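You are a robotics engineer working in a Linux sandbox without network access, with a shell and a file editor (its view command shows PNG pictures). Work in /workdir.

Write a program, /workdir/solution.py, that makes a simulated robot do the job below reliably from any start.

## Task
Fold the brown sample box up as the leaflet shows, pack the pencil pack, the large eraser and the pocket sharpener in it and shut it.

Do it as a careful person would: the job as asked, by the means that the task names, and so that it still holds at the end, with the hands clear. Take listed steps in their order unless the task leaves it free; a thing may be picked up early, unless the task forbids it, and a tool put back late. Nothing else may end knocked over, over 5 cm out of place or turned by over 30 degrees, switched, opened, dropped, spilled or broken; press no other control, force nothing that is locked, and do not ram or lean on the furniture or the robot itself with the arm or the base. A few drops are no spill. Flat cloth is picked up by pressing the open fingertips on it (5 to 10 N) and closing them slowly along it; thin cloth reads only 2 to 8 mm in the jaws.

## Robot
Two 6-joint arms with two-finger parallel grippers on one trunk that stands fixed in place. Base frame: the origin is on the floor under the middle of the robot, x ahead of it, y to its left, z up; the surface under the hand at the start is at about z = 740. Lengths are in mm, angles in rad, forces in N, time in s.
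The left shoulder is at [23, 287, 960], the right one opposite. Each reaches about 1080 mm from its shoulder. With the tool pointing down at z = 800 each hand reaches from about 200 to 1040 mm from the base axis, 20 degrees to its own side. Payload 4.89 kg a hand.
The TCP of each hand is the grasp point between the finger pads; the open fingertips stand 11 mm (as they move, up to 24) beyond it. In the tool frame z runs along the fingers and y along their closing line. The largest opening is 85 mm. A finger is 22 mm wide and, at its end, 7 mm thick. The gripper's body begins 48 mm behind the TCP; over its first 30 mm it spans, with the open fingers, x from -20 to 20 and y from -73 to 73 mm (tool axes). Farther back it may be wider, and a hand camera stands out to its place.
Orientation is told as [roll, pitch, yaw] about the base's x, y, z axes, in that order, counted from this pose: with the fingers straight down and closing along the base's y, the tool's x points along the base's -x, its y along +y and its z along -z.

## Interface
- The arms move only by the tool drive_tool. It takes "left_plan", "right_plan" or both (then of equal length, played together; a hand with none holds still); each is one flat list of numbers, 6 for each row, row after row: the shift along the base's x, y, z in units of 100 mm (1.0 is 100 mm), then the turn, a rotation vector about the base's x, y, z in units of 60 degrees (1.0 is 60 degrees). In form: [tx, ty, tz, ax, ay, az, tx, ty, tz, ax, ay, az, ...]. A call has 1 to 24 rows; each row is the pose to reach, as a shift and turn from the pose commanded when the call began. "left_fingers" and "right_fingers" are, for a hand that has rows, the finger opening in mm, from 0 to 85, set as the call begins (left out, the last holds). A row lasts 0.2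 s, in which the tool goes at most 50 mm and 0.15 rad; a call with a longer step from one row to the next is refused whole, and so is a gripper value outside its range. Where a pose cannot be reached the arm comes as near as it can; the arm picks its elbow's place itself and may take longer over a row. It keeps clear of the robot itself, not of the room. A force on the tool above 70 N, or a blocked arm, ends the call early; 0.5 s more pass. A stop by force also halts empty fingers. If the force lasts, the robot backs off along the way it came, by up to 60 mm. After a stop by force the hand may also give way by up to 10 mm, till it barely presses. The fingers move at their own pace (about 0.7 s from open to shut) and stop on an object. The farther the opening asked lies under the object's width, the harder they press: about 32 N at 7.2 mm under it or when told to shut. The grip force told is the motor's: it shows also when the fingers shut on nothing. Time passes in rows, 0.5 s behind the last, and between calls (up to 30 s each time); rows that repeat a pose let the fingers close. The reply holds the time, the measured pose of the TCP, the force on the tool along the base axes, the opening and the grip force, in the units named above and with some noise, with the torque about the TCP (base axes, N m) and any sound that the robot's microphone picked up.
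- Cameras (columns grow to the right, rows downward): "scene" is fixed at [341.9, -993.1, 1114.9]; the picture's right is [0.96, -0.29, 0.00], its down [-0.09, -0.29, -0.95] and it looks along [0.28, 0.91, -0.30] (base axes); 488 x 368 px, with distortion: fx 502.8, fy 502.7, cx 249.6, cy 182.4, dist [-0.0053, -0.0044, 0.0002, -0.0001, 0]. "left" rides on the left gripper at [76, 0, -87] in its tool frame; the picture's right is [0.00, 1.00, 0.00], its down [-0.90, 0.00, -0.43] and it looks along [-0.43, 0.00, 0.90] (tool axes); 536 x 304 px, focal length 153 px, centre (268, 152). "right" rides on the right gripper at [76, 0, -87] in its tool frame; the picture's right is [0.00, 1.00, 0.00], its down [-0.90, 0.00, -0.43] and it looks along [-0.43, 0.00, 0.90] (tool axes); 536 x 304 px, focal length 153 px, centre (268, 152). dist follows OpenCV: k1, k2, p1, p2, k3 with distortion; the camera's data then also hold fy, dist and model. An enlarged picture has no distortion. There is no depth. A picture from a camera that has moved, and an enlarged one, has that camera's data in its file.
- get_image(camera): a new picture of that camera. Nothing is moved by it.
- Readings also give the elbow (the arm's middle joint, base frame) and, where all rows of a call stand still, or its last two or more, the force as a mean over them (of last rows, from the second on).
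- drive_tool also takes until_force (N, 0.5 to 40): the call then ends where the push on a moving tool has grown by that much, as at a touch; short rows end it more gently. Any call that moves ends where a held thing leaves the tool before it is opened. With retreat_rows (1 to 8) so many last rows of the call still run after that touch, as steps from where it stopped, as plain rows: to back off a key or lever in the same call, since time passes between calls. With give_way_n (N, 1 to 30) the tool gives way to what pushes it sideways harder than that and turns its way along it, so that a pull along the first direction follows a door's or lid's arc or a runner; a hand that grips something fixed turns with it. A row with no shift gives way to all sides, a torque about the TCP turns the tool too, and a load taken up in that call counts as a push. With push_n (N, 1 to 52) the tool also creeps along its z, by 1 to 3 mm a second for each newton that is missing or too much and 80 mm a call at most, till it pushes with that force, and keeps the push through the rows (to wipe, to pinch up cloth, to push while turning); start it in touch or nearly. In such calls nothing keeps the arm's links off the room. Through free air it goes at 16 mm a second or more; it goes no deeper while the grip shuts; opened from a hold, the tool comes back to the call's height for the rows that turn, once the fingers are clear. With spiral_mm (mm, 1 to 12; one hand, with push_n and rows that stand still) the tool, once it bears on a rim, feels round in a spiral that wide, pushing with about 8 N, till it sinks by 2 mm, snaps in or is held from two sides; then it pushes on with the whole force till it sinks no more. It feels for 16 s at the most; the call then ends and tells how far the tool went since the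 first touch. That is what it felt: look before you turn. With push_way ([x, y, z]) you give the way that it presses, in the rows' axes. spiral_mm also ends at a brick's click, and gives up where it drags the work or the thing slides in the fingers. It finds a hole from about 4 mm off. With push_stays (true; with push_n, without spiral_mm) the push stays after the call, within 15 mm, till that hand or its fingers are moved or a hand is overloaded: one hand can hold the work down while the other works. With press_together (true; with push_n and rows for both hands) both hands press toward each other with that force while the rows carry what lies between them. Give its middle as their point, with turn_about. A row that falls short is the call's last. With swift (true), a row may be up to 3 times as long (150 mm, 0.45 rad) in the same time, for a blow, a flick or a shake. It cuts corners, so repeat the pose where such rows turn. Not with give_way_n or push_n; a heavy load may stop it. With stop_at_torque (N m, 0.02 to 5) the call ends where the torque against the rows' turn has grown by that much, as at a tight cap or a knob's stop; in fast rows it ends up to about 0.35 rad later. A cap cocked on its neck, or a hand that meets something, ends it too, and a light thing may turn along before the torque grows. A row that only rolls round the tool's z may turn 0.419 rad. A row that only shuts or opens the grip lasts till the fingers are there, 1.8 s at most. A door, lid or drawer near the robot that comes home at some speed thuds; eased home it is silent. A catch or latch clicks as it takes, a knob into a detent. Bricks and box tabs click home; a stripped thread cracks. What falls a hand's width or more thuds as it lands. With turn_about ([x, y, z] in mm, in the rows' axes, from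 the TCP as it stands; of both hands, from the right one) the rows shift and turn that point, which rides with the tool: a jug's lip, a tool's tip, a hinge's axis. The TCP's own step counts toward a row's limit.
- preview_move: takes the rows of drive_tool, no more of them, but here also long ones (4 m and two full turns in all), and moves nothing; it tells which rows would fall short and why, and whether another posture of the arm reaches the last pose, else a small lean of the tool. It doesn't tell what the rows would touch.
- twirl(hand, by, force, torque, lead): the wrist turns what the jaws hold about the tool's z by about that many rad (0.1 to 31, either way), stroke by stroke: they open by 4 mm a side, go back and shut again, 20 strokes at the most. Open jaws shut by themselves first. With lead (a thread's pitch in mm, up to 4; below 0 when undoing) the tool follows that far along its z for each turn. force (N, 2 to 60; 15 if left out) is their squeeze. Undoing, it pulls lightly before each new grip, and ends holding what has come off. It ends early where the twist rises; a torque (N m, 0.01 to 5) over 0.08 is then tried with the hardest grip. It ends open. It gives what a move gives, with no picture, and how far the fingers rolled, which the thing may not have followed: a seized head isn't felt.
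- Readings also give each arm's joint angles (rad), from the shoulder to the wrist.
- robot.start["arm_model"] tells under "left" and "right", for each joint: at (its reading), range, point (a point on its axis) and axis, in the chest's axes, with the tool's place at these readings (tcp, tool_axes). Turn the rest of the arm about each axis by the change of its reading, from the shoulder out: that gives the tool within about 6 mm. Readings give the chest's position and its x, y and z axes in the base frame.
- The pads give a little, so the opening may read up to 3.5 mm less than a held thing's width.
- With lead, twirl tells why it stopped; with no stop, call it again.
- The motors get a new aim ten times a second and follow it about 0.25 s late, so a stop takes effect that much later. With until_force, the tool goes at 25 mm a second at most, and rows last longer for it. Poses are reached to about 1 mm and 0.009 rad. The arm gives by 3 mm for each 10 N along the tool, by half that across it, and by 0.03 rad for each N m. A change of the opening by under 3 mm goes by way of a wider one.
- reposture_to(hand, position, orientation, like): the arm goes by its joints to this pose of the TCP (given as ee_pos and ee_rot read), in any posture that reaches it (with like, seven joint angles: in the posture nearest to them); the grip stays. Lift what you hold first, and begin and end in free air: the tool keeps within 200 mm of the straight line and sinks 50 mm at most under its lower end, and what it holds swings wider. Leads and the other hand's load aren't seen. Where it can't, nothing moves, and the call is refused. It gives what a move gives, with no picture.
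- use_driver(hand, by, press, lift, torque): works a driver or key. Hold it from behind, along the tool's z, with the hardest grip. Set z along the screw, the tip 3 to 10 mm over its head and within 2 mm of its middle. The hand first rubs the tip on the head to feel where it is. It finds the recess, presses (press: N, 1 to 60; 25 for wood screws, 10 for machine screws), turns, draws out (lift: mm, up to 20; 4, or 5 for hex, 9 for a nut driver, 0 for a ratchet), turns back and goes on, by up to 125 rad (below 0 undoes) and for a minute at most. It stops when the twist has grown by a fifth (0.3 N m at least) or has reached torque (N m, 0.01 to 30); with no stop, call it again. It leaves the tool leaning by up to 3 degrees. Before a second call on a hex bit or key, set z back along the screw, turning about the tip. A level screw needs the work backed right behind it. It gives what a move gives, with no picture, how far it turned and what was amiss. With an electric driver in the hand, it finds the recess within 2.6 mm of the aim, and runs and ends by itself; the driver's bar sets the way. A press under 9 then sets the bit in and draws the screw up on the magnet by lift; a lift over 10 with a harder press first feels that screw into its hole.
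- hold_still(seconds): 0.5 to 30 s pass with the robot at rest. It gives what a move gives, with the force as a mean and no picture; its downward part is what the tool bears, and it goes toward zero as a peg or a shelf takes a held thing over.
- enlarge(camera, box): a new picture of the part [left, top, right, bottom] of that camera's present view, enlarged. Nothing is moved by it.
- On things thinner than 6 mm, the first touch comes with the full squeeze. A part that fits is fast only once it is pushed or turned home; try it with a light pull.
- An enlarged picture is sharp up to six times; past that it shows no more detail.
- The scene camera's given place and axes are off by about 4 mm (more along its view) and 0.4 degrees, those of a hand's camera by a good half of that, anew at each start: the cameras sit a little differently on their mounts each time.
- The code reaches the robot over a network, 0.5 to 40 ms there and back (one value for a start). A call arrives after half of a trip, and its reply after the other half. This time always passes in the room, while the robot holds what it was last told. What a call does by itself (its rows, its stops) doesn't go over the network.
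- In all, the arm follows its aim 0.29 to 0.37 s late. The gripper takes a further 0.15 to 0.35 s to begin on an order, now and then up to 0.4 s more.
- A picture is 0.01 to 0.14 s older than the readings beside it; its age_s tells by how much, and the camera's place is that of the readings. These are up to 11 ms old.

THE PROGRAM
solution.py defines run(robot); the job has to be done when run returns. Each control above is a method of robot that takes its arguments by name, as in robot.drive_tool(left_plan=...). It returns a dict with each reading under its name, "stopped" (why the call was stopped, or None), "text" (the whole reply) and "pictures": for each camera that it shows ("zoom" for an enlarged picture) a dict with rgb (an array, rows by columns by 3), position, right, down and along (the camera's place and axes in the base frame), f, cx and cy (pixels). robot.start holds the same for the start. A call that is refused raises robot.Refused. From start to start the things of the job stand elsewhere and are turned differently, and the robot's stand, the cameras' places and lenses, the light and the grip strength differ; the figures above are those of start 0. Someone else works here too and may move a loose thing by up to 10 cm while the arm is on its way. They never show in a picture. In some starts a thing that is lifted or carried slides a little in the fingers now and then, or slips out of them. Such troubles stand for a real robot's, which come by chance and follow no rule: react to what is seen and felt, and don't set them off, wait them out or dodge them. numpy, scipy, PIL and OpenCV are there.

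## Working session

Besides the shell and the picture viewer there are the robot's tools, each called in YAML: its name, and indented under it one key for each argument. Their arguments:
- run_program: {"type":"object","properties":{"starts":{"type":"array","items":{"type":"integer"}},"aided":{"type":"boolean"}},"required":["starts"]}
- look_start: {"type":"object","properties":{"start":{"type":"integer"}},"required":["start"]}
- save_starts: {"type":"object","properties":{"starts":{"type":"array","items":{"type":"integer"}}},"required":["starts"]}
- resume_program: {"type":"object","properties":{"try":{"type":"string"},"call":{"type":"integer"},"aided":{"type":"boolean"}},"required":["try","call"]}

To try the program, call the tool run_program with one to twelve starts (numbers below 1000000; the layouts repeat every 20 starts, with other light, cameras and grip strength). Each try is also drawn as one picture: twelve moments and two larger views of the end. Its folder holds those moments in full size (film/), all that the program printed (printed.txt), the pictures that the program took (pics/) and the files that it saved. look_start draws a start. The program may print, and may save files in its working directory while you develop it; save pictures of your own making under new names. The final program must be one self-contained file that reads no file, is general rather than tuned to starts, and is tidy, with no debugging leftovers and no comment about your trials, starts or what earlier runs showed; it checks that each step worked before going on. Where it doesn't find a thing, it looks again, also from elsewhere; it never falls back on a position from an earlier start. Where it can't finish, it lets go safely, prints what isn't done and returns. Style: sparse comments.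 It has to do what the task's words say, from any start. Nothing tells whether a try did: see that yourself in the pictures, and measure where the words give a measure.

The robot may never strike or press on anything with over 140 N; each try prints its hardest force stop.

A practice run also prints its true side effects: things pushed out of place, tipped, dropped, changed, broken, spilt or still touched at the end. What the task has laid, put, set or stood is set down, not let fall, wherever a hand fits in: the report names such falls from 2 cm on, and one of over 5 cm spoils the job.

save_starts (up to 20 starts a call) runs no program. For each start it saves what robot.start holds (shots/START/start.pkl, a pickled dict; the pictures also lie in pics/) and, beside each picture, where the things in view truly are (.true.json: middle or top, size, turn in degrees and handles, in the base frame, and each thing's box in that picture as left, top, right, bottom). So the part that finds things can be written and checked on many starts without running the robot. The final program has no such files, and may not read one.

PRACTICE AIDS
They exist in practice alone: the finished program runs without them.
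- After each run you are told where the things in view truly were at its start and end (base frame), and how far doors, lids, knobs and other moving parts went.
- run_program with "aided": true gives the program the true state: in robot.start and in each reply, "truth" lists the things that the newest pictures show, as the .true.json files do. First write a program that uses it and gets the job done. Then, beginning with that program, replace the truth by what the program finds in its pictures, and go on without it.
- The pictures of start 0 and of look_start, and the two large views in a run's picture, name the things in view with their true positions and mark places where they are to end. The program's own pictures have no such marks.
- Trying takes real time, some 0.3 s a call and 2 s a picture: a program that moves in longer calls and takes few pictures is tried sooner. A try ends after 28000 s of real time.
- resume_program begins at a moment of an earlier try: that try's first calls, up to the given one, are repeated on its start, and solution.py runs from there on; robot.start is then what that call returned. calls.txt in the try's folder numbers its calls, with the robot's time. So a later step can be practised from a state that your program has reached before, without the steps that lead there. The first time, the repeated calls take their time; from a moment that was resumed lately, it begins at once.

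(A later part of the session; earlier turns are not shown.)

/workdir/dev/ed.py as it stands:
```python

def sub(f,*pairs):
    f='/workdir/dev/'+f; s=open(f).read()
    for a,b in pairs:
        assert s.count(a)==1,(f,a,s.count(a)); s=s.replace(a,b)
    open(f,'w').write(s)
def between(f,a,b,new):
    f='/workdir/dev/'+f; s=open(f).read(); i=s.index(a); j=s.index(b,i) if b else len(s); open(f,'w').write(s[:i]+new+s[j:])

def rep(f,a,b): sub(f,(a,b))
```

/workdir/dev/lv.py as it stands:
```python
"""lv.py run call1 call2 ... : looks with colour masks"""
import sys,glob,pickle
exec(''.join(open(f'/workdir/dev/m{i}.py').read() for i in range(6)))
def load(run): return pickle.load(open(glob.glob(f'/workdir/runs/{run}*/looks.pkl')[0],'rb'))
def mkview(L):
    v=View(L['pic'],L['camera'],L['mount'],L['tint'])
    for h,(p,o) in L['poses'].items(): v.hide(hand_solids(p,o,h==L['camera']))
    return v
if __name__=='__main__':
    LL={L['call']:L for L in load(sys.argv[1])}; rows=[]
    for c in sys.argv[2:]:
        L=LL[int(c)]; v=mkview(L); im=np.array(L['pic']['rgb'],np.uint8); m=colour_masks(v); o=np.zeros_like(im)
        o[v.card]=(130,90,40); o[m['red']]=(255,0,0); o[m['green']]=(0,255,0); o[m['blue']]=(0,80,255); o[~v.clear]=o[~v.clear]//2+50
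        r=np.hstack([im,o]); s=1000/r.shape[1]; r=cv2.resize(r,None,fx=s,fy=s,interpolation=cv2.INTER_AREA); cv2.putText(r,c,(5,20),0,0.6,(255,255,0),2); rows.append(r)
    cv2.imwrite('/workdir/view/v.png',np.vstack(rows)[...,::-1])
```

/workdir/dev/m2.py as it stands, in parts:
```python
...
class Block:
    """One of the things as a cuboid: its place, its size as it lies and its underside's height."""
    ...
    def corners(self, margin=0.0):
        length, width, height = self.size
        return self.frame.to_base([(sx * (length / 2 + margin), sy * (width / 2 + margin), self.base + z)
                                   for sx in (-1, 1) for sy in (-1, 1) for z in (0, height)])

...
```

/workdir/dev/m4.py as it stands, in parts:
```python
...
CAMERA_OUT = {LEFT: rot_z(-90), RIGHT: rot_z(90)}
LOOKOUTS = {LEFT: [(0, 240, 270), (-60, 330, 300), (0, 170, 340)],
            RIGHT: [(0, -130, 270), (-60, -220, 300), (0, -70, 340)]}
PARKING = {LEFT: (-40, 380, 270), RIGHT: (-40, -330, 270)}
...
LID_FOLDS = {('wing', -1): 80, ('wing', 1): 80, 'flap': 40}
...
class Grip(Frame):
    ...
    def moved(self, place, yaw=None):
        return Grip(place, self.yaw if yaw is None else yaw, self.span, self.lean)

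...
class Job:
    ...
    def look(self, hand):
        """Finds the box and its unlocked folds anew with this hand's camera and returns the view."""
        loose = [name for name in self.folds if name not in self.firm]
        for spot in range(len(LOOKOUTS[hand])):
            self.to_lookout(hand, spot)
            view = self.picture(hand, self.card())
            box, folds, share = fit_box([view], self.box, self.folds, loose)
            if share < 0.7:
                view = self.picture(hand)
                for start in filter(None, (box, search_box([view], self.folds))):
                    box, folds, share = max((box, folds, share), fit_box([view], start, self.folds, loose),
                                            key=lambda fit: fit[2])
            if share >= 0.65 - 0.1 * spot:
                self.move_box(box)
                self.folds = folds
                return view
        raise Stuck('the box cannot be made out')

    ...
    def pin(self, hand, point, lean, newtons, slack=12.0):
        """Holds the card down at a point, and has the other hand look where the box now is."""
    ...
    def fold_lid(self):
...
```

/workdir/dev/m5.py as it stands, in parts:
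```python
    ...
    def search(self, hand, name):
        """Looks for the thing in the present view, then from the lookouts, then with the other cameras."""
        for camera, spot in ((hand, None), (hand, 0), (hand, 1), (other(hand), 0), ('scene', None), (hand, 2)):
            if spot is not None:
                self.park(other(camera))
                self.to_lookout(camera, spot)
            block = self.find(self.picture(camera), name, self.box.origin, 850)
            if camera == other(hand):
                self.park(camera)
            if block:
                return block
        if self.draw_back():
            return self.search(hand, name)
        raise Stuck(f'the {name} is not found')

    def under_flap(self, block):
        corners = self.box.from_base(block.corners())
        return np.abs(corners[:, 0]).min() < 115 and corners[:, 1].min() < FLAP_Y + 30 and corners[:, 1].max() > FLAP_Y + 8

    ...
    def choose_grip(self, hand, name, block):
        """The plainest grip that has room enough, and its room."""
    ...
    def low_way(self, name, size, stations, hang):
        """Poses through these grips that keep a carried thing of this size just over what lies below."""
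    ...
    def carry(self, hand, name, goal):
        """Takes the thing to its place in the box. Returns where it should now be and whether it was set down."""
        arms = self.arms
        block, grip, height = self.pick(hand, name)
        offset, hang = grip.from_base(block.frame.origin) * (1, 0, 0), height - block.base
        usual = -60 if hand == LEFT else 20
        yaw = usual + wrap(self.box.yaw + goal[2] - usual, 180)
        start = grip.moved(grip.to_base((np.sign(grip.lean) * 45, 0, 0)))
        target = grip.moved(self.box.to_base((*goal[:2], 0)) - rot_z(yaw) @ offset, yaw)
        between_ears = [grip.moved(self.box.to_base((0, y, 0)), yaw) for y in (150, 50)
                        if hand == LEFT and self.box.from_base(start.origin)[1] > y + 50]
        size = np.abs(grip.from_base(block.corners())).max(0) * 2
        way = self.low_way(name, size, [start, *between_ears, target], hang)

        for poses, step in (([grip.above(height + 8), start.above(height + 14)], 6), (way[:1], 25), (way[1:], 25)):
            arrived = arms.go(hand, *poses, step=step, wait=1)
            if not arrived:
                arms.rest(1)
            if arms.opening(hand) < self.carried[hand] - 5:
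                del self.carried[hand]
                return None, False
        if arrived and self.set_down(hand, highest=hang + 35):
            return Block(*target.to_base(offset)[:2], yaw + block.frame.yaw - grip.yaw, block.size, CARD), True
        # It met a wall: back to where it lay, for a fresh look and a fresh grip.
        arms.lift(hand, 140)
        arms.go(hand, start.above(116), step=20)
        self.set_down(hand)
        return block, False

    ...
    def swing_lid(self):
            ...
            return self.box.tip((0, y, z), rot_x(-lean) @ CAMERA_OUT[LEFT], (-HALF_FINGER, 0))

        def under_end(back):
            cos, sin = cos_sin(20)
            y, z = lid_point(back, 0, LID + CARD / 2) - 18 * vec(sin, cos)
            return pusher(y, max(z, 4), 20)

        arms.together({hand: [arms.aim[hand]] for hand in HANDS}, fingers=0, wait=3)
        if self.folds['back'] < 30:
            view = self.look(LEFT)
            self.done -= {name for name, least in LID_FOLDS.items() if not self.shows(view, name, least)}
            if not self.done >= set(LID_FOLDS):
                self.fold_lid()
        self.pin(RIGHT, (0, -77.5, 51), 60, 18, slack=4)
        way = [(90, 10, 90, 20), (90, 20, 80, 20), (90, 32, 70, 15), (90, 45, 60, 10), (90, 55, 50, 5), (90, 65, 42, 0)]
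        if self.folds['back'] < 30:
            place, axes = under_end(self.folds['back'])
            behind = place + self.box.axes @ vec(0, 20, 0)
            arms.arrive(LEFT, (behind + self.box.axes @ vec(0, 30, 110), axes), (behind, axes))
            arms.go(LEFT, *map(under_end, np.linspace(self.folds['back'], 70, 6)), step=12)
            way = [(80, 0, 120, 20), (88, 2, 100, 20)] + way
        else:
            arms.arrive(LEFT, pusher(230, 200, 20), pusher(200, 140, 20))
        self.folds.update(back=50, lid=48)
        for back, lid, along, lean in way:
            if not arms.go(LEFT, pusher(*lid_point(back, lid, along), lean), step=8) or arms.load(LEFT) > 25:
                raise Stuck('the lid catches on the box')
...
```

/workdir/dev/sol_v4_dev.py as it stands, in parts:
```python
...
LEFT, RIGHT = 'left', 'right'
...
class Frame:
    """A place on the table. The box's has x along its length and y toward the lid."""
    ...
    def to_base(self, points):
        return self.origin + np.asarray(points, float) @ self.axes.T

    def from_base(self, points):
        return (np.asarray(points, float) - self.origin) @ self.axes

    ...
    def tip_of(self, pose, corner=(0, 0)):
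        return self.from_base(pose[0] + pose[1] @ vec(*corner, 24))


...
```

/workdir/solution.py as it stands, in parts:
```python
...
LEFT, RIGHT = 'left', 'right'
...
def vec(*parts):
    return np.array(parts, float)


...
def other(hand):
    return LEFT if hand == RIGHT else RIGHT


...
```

```bash
cd /workdir; dev/P 060 | grep -v "^grasp:....  *[LR].*w[34][0-9]\.. B"; dev/S 060
```

```text
=== step 7 pack pencil pack call 258
pack 29.2 -364.8 -5 195 47 17 0 err -1.1 -2.3 8.0 -1
pack 29.2 -364.8 -5 195 47 17 0 err -1.1 -2.3 8.0 -1
grasp:1139 R 29.1 -365.4 -0.2 F -1 0 0 w61.3 B-1.8 -1.0 -0.7 
set_down:1189 STOP R 10.7 -70.8 52.2 F -1 -0 2 w45.9 B-0.8 -0.9 -0.7 
 DROPPED staged 10 -71 8 0
 fit #276 0.99 -0.6 0.6 0.1  flap:57
pack 10.7 -52.9 -2 195 17 47 3 err -1.2 -0.6 26.0 -1
pack 10.4 -52.6 -3 195 17 47 3 err -1.0 -1.0 26.0 0
drag:1131 R 9.5 -51.9 115.0 F -1 0 0 B-0.1 -1.4 -0.7 
drag:1132 STOP R 9.8 -52.6 49.7 F -0 -1 1 B-0.1 -1.4 -0.7 
drag:1133 R 7.6 -17.7 45.7 F 0 1 -1 B-0.1 -1.4 -0.7 
drag:1134 R 8.7 -17.0 105.3 F 0 0 -0 B-0.1 -1.4 -0.7 
 fit #285 1.00 0.2 -0.1 -0.0  flap:57
pack 8.2 -20.1 -3 195 47 17 3 err -1.1 -0.3 11.0 0
pack 9.0 -20.0 -3 195 47 17 3 err -1.8 -0.4 11.0 0
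grasp:1139 R 27.8 -18.5 1.9 F -0 -0 -0 w61.2 B-0.3 -1.4 -0.7 
set_down:1189 STOP R 21.2 -110.7 48.3 F -0 0 1 w45.8 B-0.5 -0.4 +0.3 
 DROPPED staged 0 -112 3 0
 fit #302 0.95 -0.4 1.9 0.1  flap:58
pack -0.4 -114.8 -4 195 47 17 0 []
pack 1.3 -113.0 -4 195 47 17 0 []
drag:1131 R -0.3 -112.4 115.6 F -1 0 -0 
drag:1132 STOP R 1.9 -113.0 16.8 F 0 -0 1 B-0.2 -1.3 +0.1 
drag:1133 R 4.2 -146.8 16.7 F -1 2 4 B-0.2 -1.3 +0.1 
drag:1134 R 3.6 -148.3 74.1 F -0 -0 1 
 fit #311 0.99 0.3 -0.0 0.0  flap:58
pack 2.8 -145.7 -6 195 47 17 0 []
pack 3.4 -145.8 -6 195 47 17 0 []
grasp:1139 R 1.6 -145.1 -0.4 F 0 -1 -1 w60.8 
set_down:1189 STOP R 0.6 43.7 2.6 F -1 1 1 w45.9 B+0.5 -1.2 +0.1 
pack 3.3 45.1 -7 195 47 17 3 err -2.3 -1.9 11.0 0
 fit #329 1.00 0.2 -0.2 -0.0  flap:57
=== step 8 pack eraser call 329
eraser -212.5 242.6 72 68 31 17 0 err -0.7 -1.3 8.0 0
eraser -212.6 240.9 72 68 31 17 0 err 0.9 -1.0 8.0 -0
carry:1224 STOP L -141.2 211.6 91.3 F -0 -0 -0 w20.5 B+0.3 -1.0 +0.1 stopped in row 9 left hand : the held thi
 DROPPED staged -20 345 90 40
 fit #350 0.39 0.1 25.9 0.2  flap:61
 fit #351 0.99 -0.3 12.3 -0.4  flap:57
 fit #351 0.99 -2.3 34.9 -1.3  flap:57
eraser None [414.0 250.0 748.0]
eraser None [414.0 250.0 748.0]
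eraser -182.7 188.2 75 68 31 17 0 err 0.2 0.0 8.0 -2
eraser -183.5 188.3 72 68 31 17 0 err 0.2 -0.7 8.0 0
eraser -183.2 187.8 74 68 31 17 0 err 0.6 -0.4 8.0 -1
set_down:1189 STOP L -146.0 215.0 1.7 F 1 0 -0 w30.9 B-0.3 -0.2 +0.3/4 bw=8 lid=-2 
 DROPPED staged -145 215 50 0
 fit #376 1.00 0.7 -0.5 -0.4  flap:56
eraser -148.0 213.4 43 68 31 17 0 err 1.1 0.8 8.0 0
eraser -147.9 216.3 43 68 31 17 0 err -1.2 -1.0 8.0 0
eraser -147.8 215.4 42 68 31 17 0 err -0.6 -0.3 8.0 0
grasp:1146 L -148.6 216.4 6.9 F 0 -0 -0 w20.3 B-0.9 -0.5 -0.3 
 fit #388 1.00 0.2 0.2 0.0  flap:57
eraser -188.0 151.5 44 68 31 17 0 err -0.6 -0.5 8.0 -0
eraser -187.8 151.4 43 68 31 17 0 err -0.6 -0.3 8.0 0
set_down:1189 STOP L -44.6 -22.2 4.8 F 0 0 0 w30.9 B-1.1 -0.8 -0.3 
eraser -44.8 -21.7 82 68 31 17 3 err -0.1 -0.1 11.0 -0
 fit #407 0.99 -0.2 0.2 -0.0  flap:57
=== step 9 pack sharpener call 407
sharpener 90.5 349.1 20 48 32 18 0 err -0.7 -0.4 9.0 -0
sharpener 90.5 349.1 20 48 32 18 0 err -0.7 -0.4 9.0 -0
set_down:1189 STOP L 140.9 219.9 44.3 F 0 -0 2 w32.0 B-0.9 -0.9 -0.3 bw=0 lid=-0 rlw=85 
 DROPPED staged 140 220 20 0
 fit #426 0.99 0.0 -0.5 0.1  flap:57
sharpener None [738.0 234.0 749.0]
sharpener None [738.0 234.0 749.0]
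sharpener None [738.0 234.0 749.0]
sharpener None [738.0 234.0 749.0]
sharpener scene None [738.0 234.0 749.0]
sharpener None [738.0 234.0 749.0]
 fit #447 1.00 0.1 5.9 -1.0  flap:57
sharpener None [738.0 234.0 749.0]
sharpener None [738.0 234.0 749.0]
sharpener None [738.0 234.0 749.0]
sharpener None [738.0 234.0 749.0]
sharpener scene None [738.0 234.0 749.0]
sharpener None [738.0 234.0 749.0]
FAIL Stuck the sharpener is not found 
 fit #467 0.99 -0.1 -0.4 0.0  flap:57
=== step 9 pack sharpener call 467
sharpener None [738.0 234.0 749.0]
sharpener 137.7 272.6 -1 48 32 18 0 err -3.5 -0.4 9.0 -4
sharpener 137.6 272.5 -5 48 32 18 0 err -3.3 -0.5 9.0 0
sharpener 138.4 272.7 -4 48 32 18 0 err -4.1 -0.7 9.0 -1
set_down:1189 STOP L -77.6 -21.8 23.4 F 1 -1 2 w32.0 B-2.2 -3.6 -0.4 
 DROPPED staged -78 -22 30 0
 fit #489 1.00 -1.5 -2.4 -0.6  flap:58
sharpener -78.5 -16.3 3 48 32 18 20 err -3.0 -4.4 22.0 18
sharpener -84.5 -20.4 16 48 32 18 20 err 3.3 -2.4 22.0 4
sharpener -72.1 -26.2 123 48 32 18 20 err 9.3 2.9 22.0 78
sharpener -79.2 -18.7 6 48 32 18 20 err -1.9 -2.1 22.0 16
sharpener -73.0 -25.9 120 48 32 18 20 err 8.3 2.9 22.0 82
sharpener -79.9 -19.3 9 48 32 18 20 err -1.2 -1.7 22.0 12
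sharpener -85.2 -21.8 20 48 32 18 20 err 4.4 -1.8 22.0 1
set_down:1189 STOP L 60.0 200.2 20.5 F 1 -0 2 w32.5 B-0.7 -1.2 +0.2 bw=0 
 DROPPED staged 60 200 0 -1
 fit #522 0.99 -0.2 -5.5 0.0  flap:27
sharpener 65.3 201.8 -6 48 32 18 4 err -1.2 -0.7 13.0 -1
sharpener 64.1 201.3 -7 48 32 18 4 err -0.0 -0.3 13.0 0
sharpener 64.8 201.1 -6 48 32 18 4 err -0.7 -0.0 13.0 -2
set_down:1189 STOP L 19.6 -22.9 5.4 F -0 -1 1 w31.9 B-0.6 -0.8 +0.1 
sharpener 19.0 -21.3 80 48 32 18 3 err -0.5 -1.0 12.0 0
 fit #542 0.99 0.2 0.2 -0.0  flap:28
=== step 10 shut call 542
## 060_start17 418 lines; FAIL Stuck('the sharpener is not found')
FAIL Stuck('the left hand cannot reach its place')
FAIL Stuck('the left hand cannot reach its place')
FAIL Stuck('the left hand met something on its way')
END B-0.4,-1.3,+0.1 fw=90 iw=98 lfe=90 llw=91 ls=89 lf=58 rfe=90 rlw=86 rs=89 wt=81
  calls/maxF 7:55/5 8:56/2 9:96/2 10:75/33
```

```bash
cd /workdir; grep -B4 "^FAIL Stuck('the left" runs/060_start17/log.txt | sed -E 's/<[a-z_]+:[0-9]+//' | cut -c1-170; grep -h -A3 "look left" runs/056_start68/log.txt | grep -B1 -A2 "arrive.*r(" | tail -5 | cut -c1-150; grep -n "swing_lid" runs/056_start68/log.txt | head -5 | cut -c1-170
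```

```text
   look left B-0.7,-1.4,+0.2 bw=3 fw=90 iw=98 lbe=89 lfe=90 ls=89 lid=-2 lf=29 rbe=89 rs=89 wt=81
#552 t979 arrive:549  L(-0.4,312.4,4.8)F(-3,7,17) r(0.8,-74.6,54.5)F(0,-1,15) B-0.7,-1.4,+0.2 lid=-4 lf=1 
#553 t980 arrive:549  L(-0.4,312.3,4.8)F(-3,7,17) r(0.8,-74.6,54.5)F(-1,-2,16) B-0.7,-1.4,+0.2 
#554 t980 arrive:549  L(-0.4,312.3,4.8)F(-4,8,17) r(0.8,-74.6,54.5)F(-1,-2,16) B-0.7,-1.4,+0.2 
FAIL Stuck('the left hand cannot reach its place')
--
   look left B-0.1,-1.1,+0.1 bw=1 fw=90 iw=98 lbe=89 lfe=90 ls=89 lf=58 rbe=89 rfe=90 rs=89 wt=81
#603 t1063 arrive:549  L(-0.9,313.3,3.2)F(-2,2,10) r(0.2,-74.3,54.6)F(-2,1,17) B-0.1,-1.1,+0.1 
#604 t1064 arrive:549  L(-0.8,313.3,3.2)F(-4,2,12) r(0.2,-74.3,54.6)F(-2,0,17) B-0.1,-1.1,+0.1 
#605 t1065 arrive:549  L(-0.8,313.3,3.2)F(-5,2,11) r(0.3,-74.3,54.6)F(-2,0,18) B-0.1,-1.1,+0.1 
FAIL Stuck('the left hand cannot reach its place')
--
   look left B-0.4,-1.3,+0.1 bw=6 fw=90 iw=98 lbe=89 lfe=90 ls=89 lf=58 rbe=89 rfe=90 rs=89 wt=81
#624 t1096 press:567  R(-0.2,-73.9,55.5)F(-1,-1,14) B-0.4,-1.3,+0.1 
#625 t1097 press:567  R(-0.2,-74.2,55.5)F(-2,0,17) B-0.4,-1.3,+0.1 
#625 t1097 arrive:549  L(-0.8,309.3,3.9)F(0,-0,0) r(-0.2,-74.2,55.5)F(-2,0,17) B-0.4,-1.3,+0.1 
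FAIL Stuck('the left hand met something on its way')
--
   look left B+0.9,-0.2,+0.4 bw=12 fw=89 iw=91 lbe=91 lfe=90 ls=89 lf=57 rbe=90 rfe=90 rs=89 wt=88
#325 t590 arrive:537<swing_lid:1218  L(-1.5,305.7,19.9)F(-1,-1,2) r(0.3,-74.1,54.2)F(-1,1,17) B+0.9,-0.2,+0.4 
#326 t595 swing_lid:1219<shut:1240  L(-1.1,156.4,170.4)F(-0,1,0) r(0.3,-74.1,54.1)F(-0,-0,17) B+0.9,-0.2,+0.4 lid=5 
#327 t597 swing_lid:1225<shut:1240  L(-1.0,121.7,161.9)F(0,0,0) r(0.3,-74.1,54.1)F(0,0,17) B+0.9,-0.2,+0.4 lid=7 
347:#318 t578 swing_lid:1212<shut:1240  L(-1.7,239.7,269.6)F(-1,0,1) R(-40.3,-328.8,271.5)F(-1,0,-0) B+0.8,-0.1,+0.4 
349:#320 t583 pin:726<swing_lid:1213 STOP R(0.1,-74.0,55.3)F(0,1,1) B+0.8,-0.1,+0.4 
355:#325 t590 arrive:537<swing_lid:1218  L(-1.5,305.7,19.9)F(-1,-1,2) r(0.3,-74.1,54.2)F(-1,1,17) B+0.9,-0.2,+0.4 
356:#326 t595 swing_lid:1219<shut:1240  L(-1.1,156.4,170.4)F(-0,1,0) r(0.3,-74.1,54.1)F(-0,-0,17) B+0.9,-0.2,+0.4 lid=5 
357:#327 t597 swing_lid:1225<shut:1240  L(-1.0,121.7,161.9)F(0,0,0) r(0.3,-74.1,54.1)F(0,0,17) B+0.9,-0.2,+0.4 lid=7 
```

```bash
cd /workdir; for f in runs/05[468]_*/log.txt; do awk '/step 9/,/swing_lid/' $f | grep "fit #" | tail -1 | grep -oE "back.*" | sed 's/back://; s/wing-\?1://g; s/flap://' | tr '\n' ';'; done; echo; cd dev; python3 - <<'E'
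from ed import rep as sub, between
sub('m5.py','max(z, 4)','max(z, 11)')
sub('m5.py','vec(0, 20, 0)\n','vec(0, 30, 0)\n')
sub('m5.py','vec(0, 30, 110)','vec(0, 40, 110)')
between('m5.py',"        if self.folds['back'] < 30:\n            view","        self.pin(RIGHT, (0, -77.5","""        flattened = {name for name, least in LID_FOLDS.items() if self.folds[name] < least}
        if flattened and self.folds['back'] < 30:
            self.done -= flattened
            self.fold_lid()
""")
sub('m4.py','(0, 170, 340)],','(0, 170, 340), (140, 300, 230)],')
sub('m4.py','(0, -70, 340)]}','(0, -70, 340), (140, -190, 230)]}')
sub('m4.py','for spot in range(len(LOOKOUTS[hand])):','for spot in range(3):')
sub('m5.py',"(hand, 1), (other(hand), 0),","(hand, 1), (hand, 3), (other(hand), 0),")
E
cd ..; dev/B 054_start17 7 10; echo "stage({'eraser':[((-20,345,90),40),((-20,345,90),40)],'sharpener':[((150,220,10),0),((60,200,0),-1)]})" >> solution.py
```

```text
12 90 92 58;12 88 92 60;12 90 93 59;11 91 91 59;12 92 91 58;12 89 91 57;12 88 91 57;12 91 91 57;12 90 91 58;12 91 94 58;12 89 92 58;11 90 90 58;6 91 92 60;5 89 91 60;8 90 91 59;
/workdir/runs/054_start17 call 258
```

resume_program:
  try: "054_start17"
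  call: 258
  aided: true

```text
start 17: the program ran to its end; ended at 789 s after 189 calls; force stops 0; side effects: none; picture: runs/061_start17/film.png
truly, at the start (base frame, mm): brown sample box middle [562.0, 1.0, 741.0], turned -8.0 degrees; pencil pack middle [548.0, -368.0, 748.0], turned -6.0 degrees; brown sample box inside top [562.0, 2.0, 743.0], turned -8.0 degrees; large eraser middle [387.0, 268.0, 748.0], turned -108.0 degrees; pocket sharpener middle [708.0, 373.0, 749.0], turned -161.0 degrees; brown sample box inner wall middle [541.0, -158.0, 741.0], turned to -0.0 degrees (shut 90.0, open 0.0); brown sample box right front ear middle [685.0, -124.0, 741.0], turned to -0.0 degrees (shut 90.0, open 0.0); brown sample box lid flap middle [602.0, 300.0, 741.0], turned to 0.0 degrees (shut 90.0, open 0.0); brown sample box wall top middle [545.0, -131.0, 741.0], turned to -0.0 degrees (shut 90.0, open 0.0); brown sample box front wall middle [548.0, -104.0, 741.0], turned to -0.0 degrees (shut 90.0, open 0.0); brown sample box left lid wing middle [463.0, 225.0, 741.0], turned to 0.0 degrees (shut 90.0, open 0.0); brown sample box lid middle [589.0, 205.0, 741.0], turned to 0.0 degrees (shut 90.0, open 0.0); brown sample box right side middle [699.0, -18.0, 741.0], turned to 0.0 degrees (shut 90.0, open 0.0); brown sample box back wall middle [576.0, 105.0, 741.0], turned to -0.0 degrees (shut 90.0, open 0.0); brown sample box left back ear middle [439.0, 123.0, 741.0], turned to 0.0 degrees (shut 90.0, open 0.0); brown sample box right lid wing middle [717.0, 191.0, 741.0], turned to 0.0 degrees (shut 90.0, open 0.0)
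truly, at the end (base frame, mm): brown sample box middle [539.0, -299.0, 741.0], turned 1.0 degrees; pencil pack middle [538.0, -256.0, 751.0], turned 2.0 degrees; brown sample box inside top [539.0, -297.0, 743.0], turned 1.0 degrees; large eraser middle [472.0, -52.0, 748.0], turned -99.0 degrees; pocket sharpener middle [708.0, 373.0, 749.0], turned -161.0 degrees; brown sample box lid flap middle [532.0, -24.0, 828.0], turned to 57.0 degrees (shut 90.0, open 0.0); brown sample box left lid wing middle [425.0, -106.0, 802.0], turned to 91.3 degrees (shut 90.0, open 0.0); brown sample box lid middle [534.0, -100.0, 784.0], turned to -0.6 degrees (shut 90.0, open 0.0); brown sample box right lid wing middle [644.0, -101.0, 802.0], turned to 88.1 degrees (shut 90.0, open 0.0); brown sample box wall top middle [541.0, -378.0, 790.0], turned to 81.2 degrees (shut 90.0, open 0.0); brown sample box back wall middle [537.0, -195.0, 750.0], turned to 20.1 degrees (shut 90.0, open 0.0); brown sample box left back ear middle [450.0, -223.0, 766.0], turned to 89.2 degrees (shut 90.0, open 0.0); brown sample box right back ear middle [625.0, -218.0, 766.0], turned to 88.8 degrees (shut 90.0, open 0.0); brown sample box front wall middle [541.0, -381.0, 766.0], turned to 89.5 degrees (shut 90.0, open 0.0); brown sample box left front ear middle [456.0, -379.0, 766.0], turned to 89.6 degrees (shut 90.0, open 0.0); brown sample box inner wall middle [541.0, -374.0, 767.0], turned to 97.8 degrees (shut 90.0, open 0.0)
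truly, parts that move: brown sample box inner wall turns from 90 (shut) to 0 (open) degrees: -0 at the start, -0 to 97.8 on the way, 97.8 at the end; brown sample box right front ear turns from 90 (shut) to 0 (open) degrees: -0 at the start, -0 to 89.6 on the way, 89.6 at the end; brown sample box lid flap turns from 90 (shut) to 0 (open) degrees: 0 at the start, 0 to 57 on the way, 57 at the end; brown sample box wall top turns from 90 (shut) to 0 (open) degrees: -0 at the start, -0 to 81.3 on the way, 81.2 at the end; brown sample box front wall turns from 90 (shut) to 0 (open) degrees: -0 at the start, -0 to 89.5 on the way, 89.5 at the end; brown sample box left lid wing turns from 90 (shut) to 0 (open) degrees: 0 at the start, 0 to 91.3 on the way, 91.3 at the end; brown sample box lid turns from 90 (shut) to 0 (open) degrees: 0 at the start, -0.9 to 0 on the way, -0.6 at the end; brown sample box right side turns from 90 (shut) to 0 (open) degrees: 0 at the start, 0 to 88.8 on the way, 88.8 at the end
Stopped: the eraser is not found. Not done: packing the eraser; packing the sharpener; shutting the lid
```

```bash
cd /workdir; dev/P 061 | grep -v "^grasp:....  *[LR].*w[34][0-9]\.. B" | tail -n +7; dev/S 061; grep "swing_lid" runs/061*/log.txt | grep -E "arrive|swing_lid:[0-9]+<shut" | tail -16 | head -6 | sed -E 's/<[a-z_]+:[0-9]+//' | cut -c1-140
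```

```text
 fit #277 0.99 -0.9 0.7 -0.1  flap:57
=== step 8 pack eraser call 277
eraser -213.2 242.8 72 68 31 17 0 err -0.5 -1.2 8.0 0
eraser -212.7 241.1 73 68 31 17 0 err 1.0 -0.5 8.0 -1
set_down:1189 STOP L -20.3 345.6 2.0 F 0 -0 0 w30.8 B+0.2 -1.6 -0.6 
 DROPPED staged -20 345 90 40
 fit #301 0.39 0.2 17.7 0.4  flap:62
 fit #302 0.99 -0.2 20.3 -0.5  flap:57
 fit #302 0.99 -3.2 38.2 -1.5  flap:57
eraser None [590.0 346.0 748.0]
eraser None [590.0 346.0 748.0]
eraser None [590.0 346.0 748.0]
eraser -12.6 313.0 80 31 17 68 0 err -5.8 8.3 8.0 3
 fit #318 0.99 0.1 5.8 0.1  flap:57
eraser -19.8 361.2 84 68 31 17 0 err 0.6 0.7 8.0 -0
eraser -20.8 360.8 82 68 31 17 0 err 0.9 -0.3 8.0 0
set_down:1189 STOP L -18.8 345.4 2.2 F -0 1 1 w31.4 B-0.6 -1.7 -0.6 
 DROPPED staged -20 345 90 40
 fit #342 0.39 -0.1 25.3 0.6  flap:72
 fit #343 1.00 -0.3 12.9 -0.5  flap:58
 fit #343 1.00 -0.8 37.6 -1.3  flap:58
eraser None [590.0 330.0 748.0]
eraser None [590.0 330.0 748.0]
eraser -17.0 314.8 82 68 31 17 0 err -7.0 0.1 8.0 0
eraser -17.7 306.7 83 68 31 17 0 err 1.1 -0.5 8.0 -1
eraser -17.3 306.8 84 68 31 17 0 err 1.0 -0.0 8.0 -2
set_down:1189 STOP L -44.6 -2.2 1.3 F -0 0 2 w30.9 B+11.9 -322.6 +8.3 
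eraser -45.3 -21.2 83 68 31 17 3 err -0.2 -0.5 8.0 -1
 fit #369 0.00 0.0 0.0 0.0  flap:58
 fit #370 0.00 0.0 0.0 0.0  flap:58
 fit #370 0.82 -14.6 74.7 1.2  flap:57
eraser -13.6 312.0 82 68 31 17 0 err 0.7 -0.8 8.0 0
eraser -14.1 310.2 82 68 31 17 0 err 2.6 -1.0 8.0 0
grasp:1146 L -13.2 312.2 6.2 F -0 -0 0 w20.3 B-1.3 +6.3 -0.2 
 fit #381 0.86 -0.8 7.4 0.4  flap:58
eraser None [472.0 -52.0 748.0]
eraser None [472.0 -52.0 748.0]
eraser None [472.0 -52.0 748.0]
eraser None [472.0 -52.0 748.0]
eraser None [472.0 -52.0 748.0]
eraser None [472.0 -52.0 748.0]
eraser scene None [472.0 -52.0 748.0]
eraser None [472.0 -52.0 748.0]
FAIL Stuck the eraser is not found 
 fit #405 0.94 -0.2 -0.1 0.2  flap:58
=== step 8 pack eraser call 405
eraser None [472.0 -52.0 748.0]
eraser None [472.0 -52.0 748.0]
eraser None [472.0 -52.0 748.0]
eraser None [472.0 -52.0 748.0]
eraser None [472.0 -52.0 748.0]
eraser scene None [472.0 -52.0 748.0]
eraser None [472.0 -52.0 748.0]
FAIL Stuck the eraser is not found 
 fit #428 0.96 0.1 -0.0 0.0  flap:59
=== step 8 pack eraser call 428
eraser None [472.0 -52.0 748.0]
eraser None [472.0 -52.0 748.0]
eraser None [472.0 -52.0 748.0]
eraser None [472.0 -52.0 748.0]
eraser None [472.0 -52.0 748.0]
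eraser scene None [472.0 -52.0 748.0]
eraser None [472.0 -52.0 748.0]
FAIL Stuck the eraser is not found 
## 061_start17 204 lines; FAIL Stuck('the eraser is not found')
FAIL Stuck('the eraser is not found')
FAIL Stuck('the eraser is not found')
END B-0.4,-1.0,-0.8 bw=20 fw=90 iw=98 lbe=89 lfe=90 llw=91 lf=57 rbe=89 rlw=88 wt=81
  calls/maxF 7:15/1 8:116/2
```

```bash
cd /workdir; grep -B9 "B+11.9,-322.6" runs/061*/log.txt | head -10 | sed -E 's/<[a-z_]+:[0-9]+//' | cut -c1-150; python3 - <<'E'
import sys; sys.path.insert(0,'dev')
from lv import *
J=Job.__new__(Job); J.box=Frame(0,0,-8); J.things={}; L=[l for l in pickle.load(open('runs/061_start17/looks.pkl','rb')) if l['call']==343][0]; J.folds=L['folds']
b=Block(*J.box.to_base((-17.7,306.7,0))[:2],83,(68,31,17)); g,r=J.choose_grip(LEFT,'eraser',b); print(J.box.from_base(g.origin),g.yaw,g.lean,g.span,r)
st=g.moved(g.to_base((np.sign(g.lean)*45,0,0))); yaw=-98
size=np.abs(g.from_base(b.corners())).max(0)*2
for p in J.low_way('eraser',size,[st]+[g.moved(J.box.to_base((0,y,0)),yaw) for y in (150,50)],2.5)[:12]: print(np.round(J.box.tip_of(p)),end=' ')
E
```

```text
#351 t654 arrive:549  L(-16.5,333.0,135.6)F(-0,0,-2) B-0.0,-0.5,+0.3 
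   block eraser left ('-17.7,306.7', 83, (68, 31, 17), 0) err 1.1,-0.5,8.0 -1
#353 t656 arrive:549  L(-18.0,327.0,126.1)F(-1,0,0)w45.3 B-0.0,-0.5,+0.3 
#354 t659 pick:1172  L(-16.6,326.5,69.7)F(0,-1,1)w45.3 B-0.0,-0.5,+0.3 
   block eraser left ('-17.3,306.8', 84, (68, 31, 17), 0) err 1.0,-0.0,8.0 -2
#356 t662 grasp:1139  L(-17.3,326.6,0.9)F(0,-1,-0)w45.3 B-0.0,-0.5,+0.3 
#357 t665 grasp:1146  L(-17.5,326.5,1.1)F(0,1,-0)w30.9 B-0.0,-0.5,+0.3 
#358 t666 carry:1224  L(-17.3,327.5,15.1)F(0,0,-0)w30.9 B-0.0,-0.5,+0.3 
#359 t668 carry:1224  L(-17.8,326.8,100.7)F(1,-0,-1)w30.9 B-0.0,-0.5,+0.3 bw=24 
#361 t674 carry:1224  L(-44.4,-2.2,56.0)F(0,-1,-1)w30.9 B+11.9,-322.6,+8.3 bw=21 
[-18.04904813 326.6969539    0.        ] -97.0 0 31 4.155196588800365
[-18. 327. 102.] [-16. 309. 102.] [-14. 291. 102.] [-13. 274. 102.] [-11. 256. 102.] [ -9. 238. 102.] [ -7. 221.  98.] [ -5. 203.  72.] [ -4. 185.  53.] [ -2. 168.  48.] [  0. 150.  44.] [  0. 150.  44.] 
```

```bash
cd /workdir/dev; python3 - <<'E'
from ed import rep as sub, between
sub('m5.py','''        start = grip.moved(grip.to_base((np.sign(grip.lean) * 45, 0, 0)))
''','''        drawn_out = self.box.axes[:, 1] if self.under_flap(block) else grip.axes[:, 0] * np.sign(grip.lean)
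        start = grip.moved(grip.origin + 45 * drawn_out)
''')
E
cd ..; dev/B 054_start17 7 10; echo "stage({'eraser':[((-20,345,90),40),((-20,345,90),40)],'sharpener':[((150,220,10),0),((60,200,0),-1)]})" >> solution.py
```

```text
/workdir/runs/054_start17 call 258
```

resume_program:
  try: "054_start17"
  call: 258
  aided: true

```text
start 17: the program ran to its end; ended at 1062 s after 304 calls; force stops 0; side effects: none; picture: runs/062_start17/film.png
truly, at the start (base frame, mm): brown sample box middle [562.0, 1.0, 741.0], turned -8.0 degrees; pencil pack middle [548.0, -368.0, 748.0], turned -6.0 degrees; brown sample box inside top [562.0, 2.0, 743.0], turned -8.0 degrees; large eraser middle [387.0, 268.0, 748.0], turned -108.0 degrees; pocket sharpener middle [708.0, 373.0, 749.0], turned -161.0 degrees; brown sample box inner wall middle [541.0, -158.0, 741.0], turned to -0.0 degrees (shut 90.0, open 0.0); brown sample box right front ear middle [685.0, -124.0, 741.0], turned to -0.0 degrees (shut 90.0, open 0.0); brown sample box lid flap middle [602.0, 300.0, 741.0], turned to 0.0 degrees (shut 90.0, open 0.0); brown sample box wall top middle [545.0, -131.0, 741.0], turned to -0.0 degrees (shut 90.0, open 0.0); brown sample box front wall middle [548.0, -104.0, 741.0], turned to -0.0 degrees (shut 90.0, open 0.0); brown sample box left lid wing middle [463.0, 225.0, 741.0], turned to 0.0 degrees (shut 90.0, open 0.0); brown sample box lid middle [589.0, 205.0, 741.0], turned to 0.0 degrees (shut 90.0, open 0.0); brown sample box right side middle [699.0, -18.0, 741.0], turned to 0.0 degrees (shut 90.0, open 0.0); brown sample box back wall middle [576.0, 105.0, 741.0], turned to -0.0 degrees (shut 90.0, open 0.0); brown sample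 box left back ear middle [439.0, 123.0, 741.0], turned to 0.0 degrees (shut 90.0, open 0.0); brown sample box right lid wing middle [717.0, 191.0, 741.0], turned to 0.0 degrees (shut 90.0, open 0.0)
truly, at the end (base frame, mm): brown sample box middle [566.0, 11.0, 741.0], turned -6.0 degrees; pencil pack middle [569.0, 44.0, 751.0], turned -7.0 degrees; brown sample box inside top [566.0, 13.0, 743.0], turned -6.0 degrees; large eraser middle [518.0, -7.0, 751.0], turned -97.0 degrees; pocket sharpener middle [584.0, -12.0, 752.0], turned 84.0 degrees; brown sample box lid flap middle [592.0, 253.0, 882.0], turned to -3.9 degrees (shut 90.0, open 0.0); brown sample box lid middle [585.0, 189.0, 810.0], turned to 36.4 degrees (shut 90.0, open 0.0); brown sample box left lid wing middle [476.0, 189.0, 824.0], turned to 91.3 degrees (shut 90.0, open 0.0); brown sample box wall top middle [557.0, -67.0, 790.0], turned to 85.0 degrees (shut 90.0, open 0.0); brown sample box right lid wing middle [694.0, 165.0, 824.0], turned to 87.9 degrees (shut 90.0, open 0.0); brown sample box front wall middle [556.0, -70.0, 766.0], turned to 89.4 degrees (shut 90.0, open 0.0); brown sample box inner wall middle [557.0, -63.0, 767.0], turned to 94.1 degrees (shut 90.0, open 0.0); brown sample box left front ear middle [472.0, -57.0, 766.0], turned to 89.6 degrees (shut 90.0, open 0.0); brown sample box right side middle [679.0, -1.0, 766.0], turned to 89.0 degrees (shut 90.0, open 0.0); brown sample box back wall middle [577.0, 116.0, 747.0], turned to 12.7 degrees (shut 90.0, open 0.0); brown sample box left side middle [452.0, 24.0, 766.0], turned to 89.0 degrees (shut 90.0, open 0.0)
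truly, parts that move: brown sample box inner wall turns from 90 (shut) to 0 (open) degrees: -0 at the start, -0 to 97.9 on the way, 94.1 at the end; brown sample box right front ear turns from 90 (shut) to 0 (open) degrees: -0 at the start, -0 to 90.9 on the way, 89.6 at the end; brown sample box lid flap turns from 90 (shut) to 0 (open) degrees: 0 at the start, -23.4 to 98.4 on the way, -3.9 at the end; brown sample box wall top turns from 90 (shut) to 0 (open) degrees: -0 at the start, -0 to 85 on the way, 85 at the end; brown sample box front wall turns from 90 (shut) to 0 (open) degrees: -0 at the start, -0 to 90.6 on the way, 89.4 at the end; brown sample box left lid wing turns from 90 (shut) to 0 (open) degrees: 0 at the start, 0 to 91.3 on the way, 91.3 at the end; brown sample box lid turns from 90 (shut) to 0 (open) degrees: 0 at the start, -1.7 to 77.1 on the way, 36.4 at the end; brown sample box right side turns from 90 (shut) to 0 (open) degrees: 0 at the start, 0 to 89 on the way, 89 at the end
```

```bash
cd /workdir; dev/P 062 | grep -v "^grasp:....  *[LR].*w[34][0-9]\.. B" | tail -n +22; dev/S 062; grep "swing_lid" runs/062*/log.txt | grep -E "arrive|swing_lid:[0-9]+<shut" | tail -16 | head -6 | sed -E 's/<[a-z_]+:[0-9]+//' | cut -c1-140
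```

```text
set_down:1189 STOP L -19.7 345.5 1.2 F 0 -0 2 w31.4 B-0.6 -1.2 -0.0 
 DROPPED staged -20 345 90 40
 fit #340 0.40 0.4 28.1 0.3  flap:60
 fit #341 0.99 -0.1 10.2 -0.3  flap:58
 fit #341 0.99 -0.2 36.3 -1.0  flap:58
eraser None [586.0 329.0 748.0]
eraser None [586.0 329.0 748.0]
eraser -18.5 315.8 81 68 31 17 0 err -8.1 1.7 8.0 2
eraser -19.7 307.4 84 68 31 17 0 err 0.3 0.7 8.0 -2
eraser -20.5 303.8 82 68 31 17 0 err 3.8 -0.0 8.0 1
set_down:1189 STOP L -44.6 -22.8 9.6 F 1 0 -0 w31.1 B-0.5 -1.2 +0.0 
eraser -45.4 -28.5 82 68 31 17 3 err 6.8 -1.0 11.0 0
 fit #367 0.99 0.4 0.0 0.0  flap:57
=== step 9 pack sharpener call 367
sharpener 95.7 366.9 19 48 32 18 0 err -0.7 -0.5 9.0 0
sharpener 95.6 367.0 19 48 32 18 0 err -0.7 -0.6 9.0 0
grasp:1146 L 104.4 371.2 1.7 F -0 0 0 w21.3 B-0.9 -1.2 -0.0 
 fit #379 0.99 0.1 0.5 0.0  flap:58
sharpener 55.5 300.9 27 48 32 18 0 err 0.0 -0.7 9.0 0
drag:1131 L 109.7 337.6 120.7 F -1 1 0 B-1.0 -1.8 -0.0 
drag:1132 STOP L 63.4 306.2 22.4 F -0 -0 1 B-2.6 -5.0 -0.0 
drag:1133 L 88.7 323.5 12.0 F 0 1 -0 B-2.6 -5.0 -0.0 
drag:1134 L 111.1 339.3 72.4 F 0 0 0 B-2.6 -5.0 -0.0 
 fit #387 1.00 -1.2 -4.0 0.6  flap:57
sharpener 61.6 311.3 -4 48 18 32 0 err 1.5 -5.4 9.0 30
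sharpener 63.5 304.0 26 48 32 18 0 err 0.9 1.8 9.0 2
sharpener 61.2 310.2 -4 48 18 32 0 err 2.0 -4.3 9.0 31
sharpener 63.6 303.5 26 48 32 18 0 err 1.1 2.2 9.0 2
sharpener 61.9 311.3 -6 48 18 32 0 err 1.3 -5.4 9.0 32
sharpener 64.1 303.0 24 48 32 18 0 err 0.9 2.9 9.0 3
sharpener 61.5 310.8 -4 48 18 32 0 err 1.7 -4.9 9.0 31
sharpener 63.4 303.6 24 48 32 18 0 err 1.1 2.1 9.0 3
sharpener 61.6 311.2 -6 48 18 32 0 err 1.7 -5.2 9.0 32
sharpener 63.8 303.2 24 48 32 18 0 err 1.0 2.7 9.0 3
sharpener 61.2 310.3 -5 48 18 32 0 err 2.1 -4.3 9.0 32
sharpener 64.1 303.3 25 48 32 18 0 err 0.7 2.7 9.0 2
sharpener None [664.0 315.0 749.0]
FAIL Stuck the sharpener cannot be gripped 
 fit #430 1.00 -0.7 0.3 0.1  flap:58
=== step 9 pack sharpener call 430
sharpener 65.3 305.2 30 48 32 18 0 err -0.3 0.7 9.0 -4
sharpener None [664.0 315.0 749.0]
sharpener 59.6 308.0 16 32 18 48 0 err 3.7 -4.0 9.0 11
sharpener 65.1 305.3 27 48 32 18 0 err -0.3 0.6 9.0 0
sharpener 64.5 306.5 27 48 32 18 0 err -0.5 -0.8 9.0 0
set_down:1189 STOP L 70.5 200.3 9.4 F -1 -1 1 w31.8 B-0.6 -1.3 -0.8 bw=0 
 DROPPED staged 60 200 0 -1
 fit #456 0.99 0.2 -4.1 -0.0  flap:25
sharpener 61.5 202.0 -2 48 32 18 4 err -2.5 -1.3 13.0 -4
sharpener 58.3 201.1 -6 48 32 18 4 err 0.8 -0.6 13.0 0
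sharpener 58.7 201.4 -6 48 32 18 4 err 0.4 -0.9 13.0 0
set_down:1189 STOP L 20.5 -21.9 5.5 F -0 -1 1 w31.8 B-0.3 -1.1 -0.8 
sharpener 20.3 -22.6 84 48 32 18 3 err 0.6 0.3 12.0 0
 fit #476 0.98 -0.0 -0.1 -0.0  flap:24
=== step 10 shut call 476
## 062_start17 326 lines; FAIL Stuck('the sharpener cannot be gripped')
FAIL Stuck('the lid catches on the box')
END B+0.2,-2.0,-0.1 bw=13 fw=89 iw=94 lfe=90 llw=91 ls=89 lid=36 lf=-4 rlw=88 rs=89 wt=85
  calls/maxF 7:15/2 8:64/2 9:77/2 10:71/57
#522 t994 swing_lid:1281  L(-37.7,378.4,269.6)F(-0,-0,0) R(-1.2,-131.9,268.9)F(0,0,0) B-0.2,-3.3,+0.2 
#533 t1013 arrive:549  L(1.2,210.3,136.3)F(1,0,0) r(-0.1,-73.7,55.6)F(-0,0,17) B+0.0,-1.2,-0.1 
#534 t1017 swing_lid:1298  L(2.1,77.6,135.4)F(-1,1,0) r(-0.1,-73.7,55.6)F(0,-0,17) B+0.0,-1.2,-0.1 
#535 t1018 swing_lid:1298  L(1.4,66.4,121.4)F(1,-1,0) r(-0.1,-73.7,55.6)F(1,-0,17) B+0.0,-1.2,-0.1 
#536 t1020 swing_lid:1298  L(0.8,56.5,106.3)F(0,-0,0) r(-0.1,-73.7,55.6)F(1,-1,16) B+0.0,-1.2,-0.1 
#537 t1021 swing_lid:1298  L(-0.5,51.2,90.2)F(-0,0,0) r(-0.1,-73.7,55.6)F(-0,-0,16) B+0.0,-1.2,-0.1 
```

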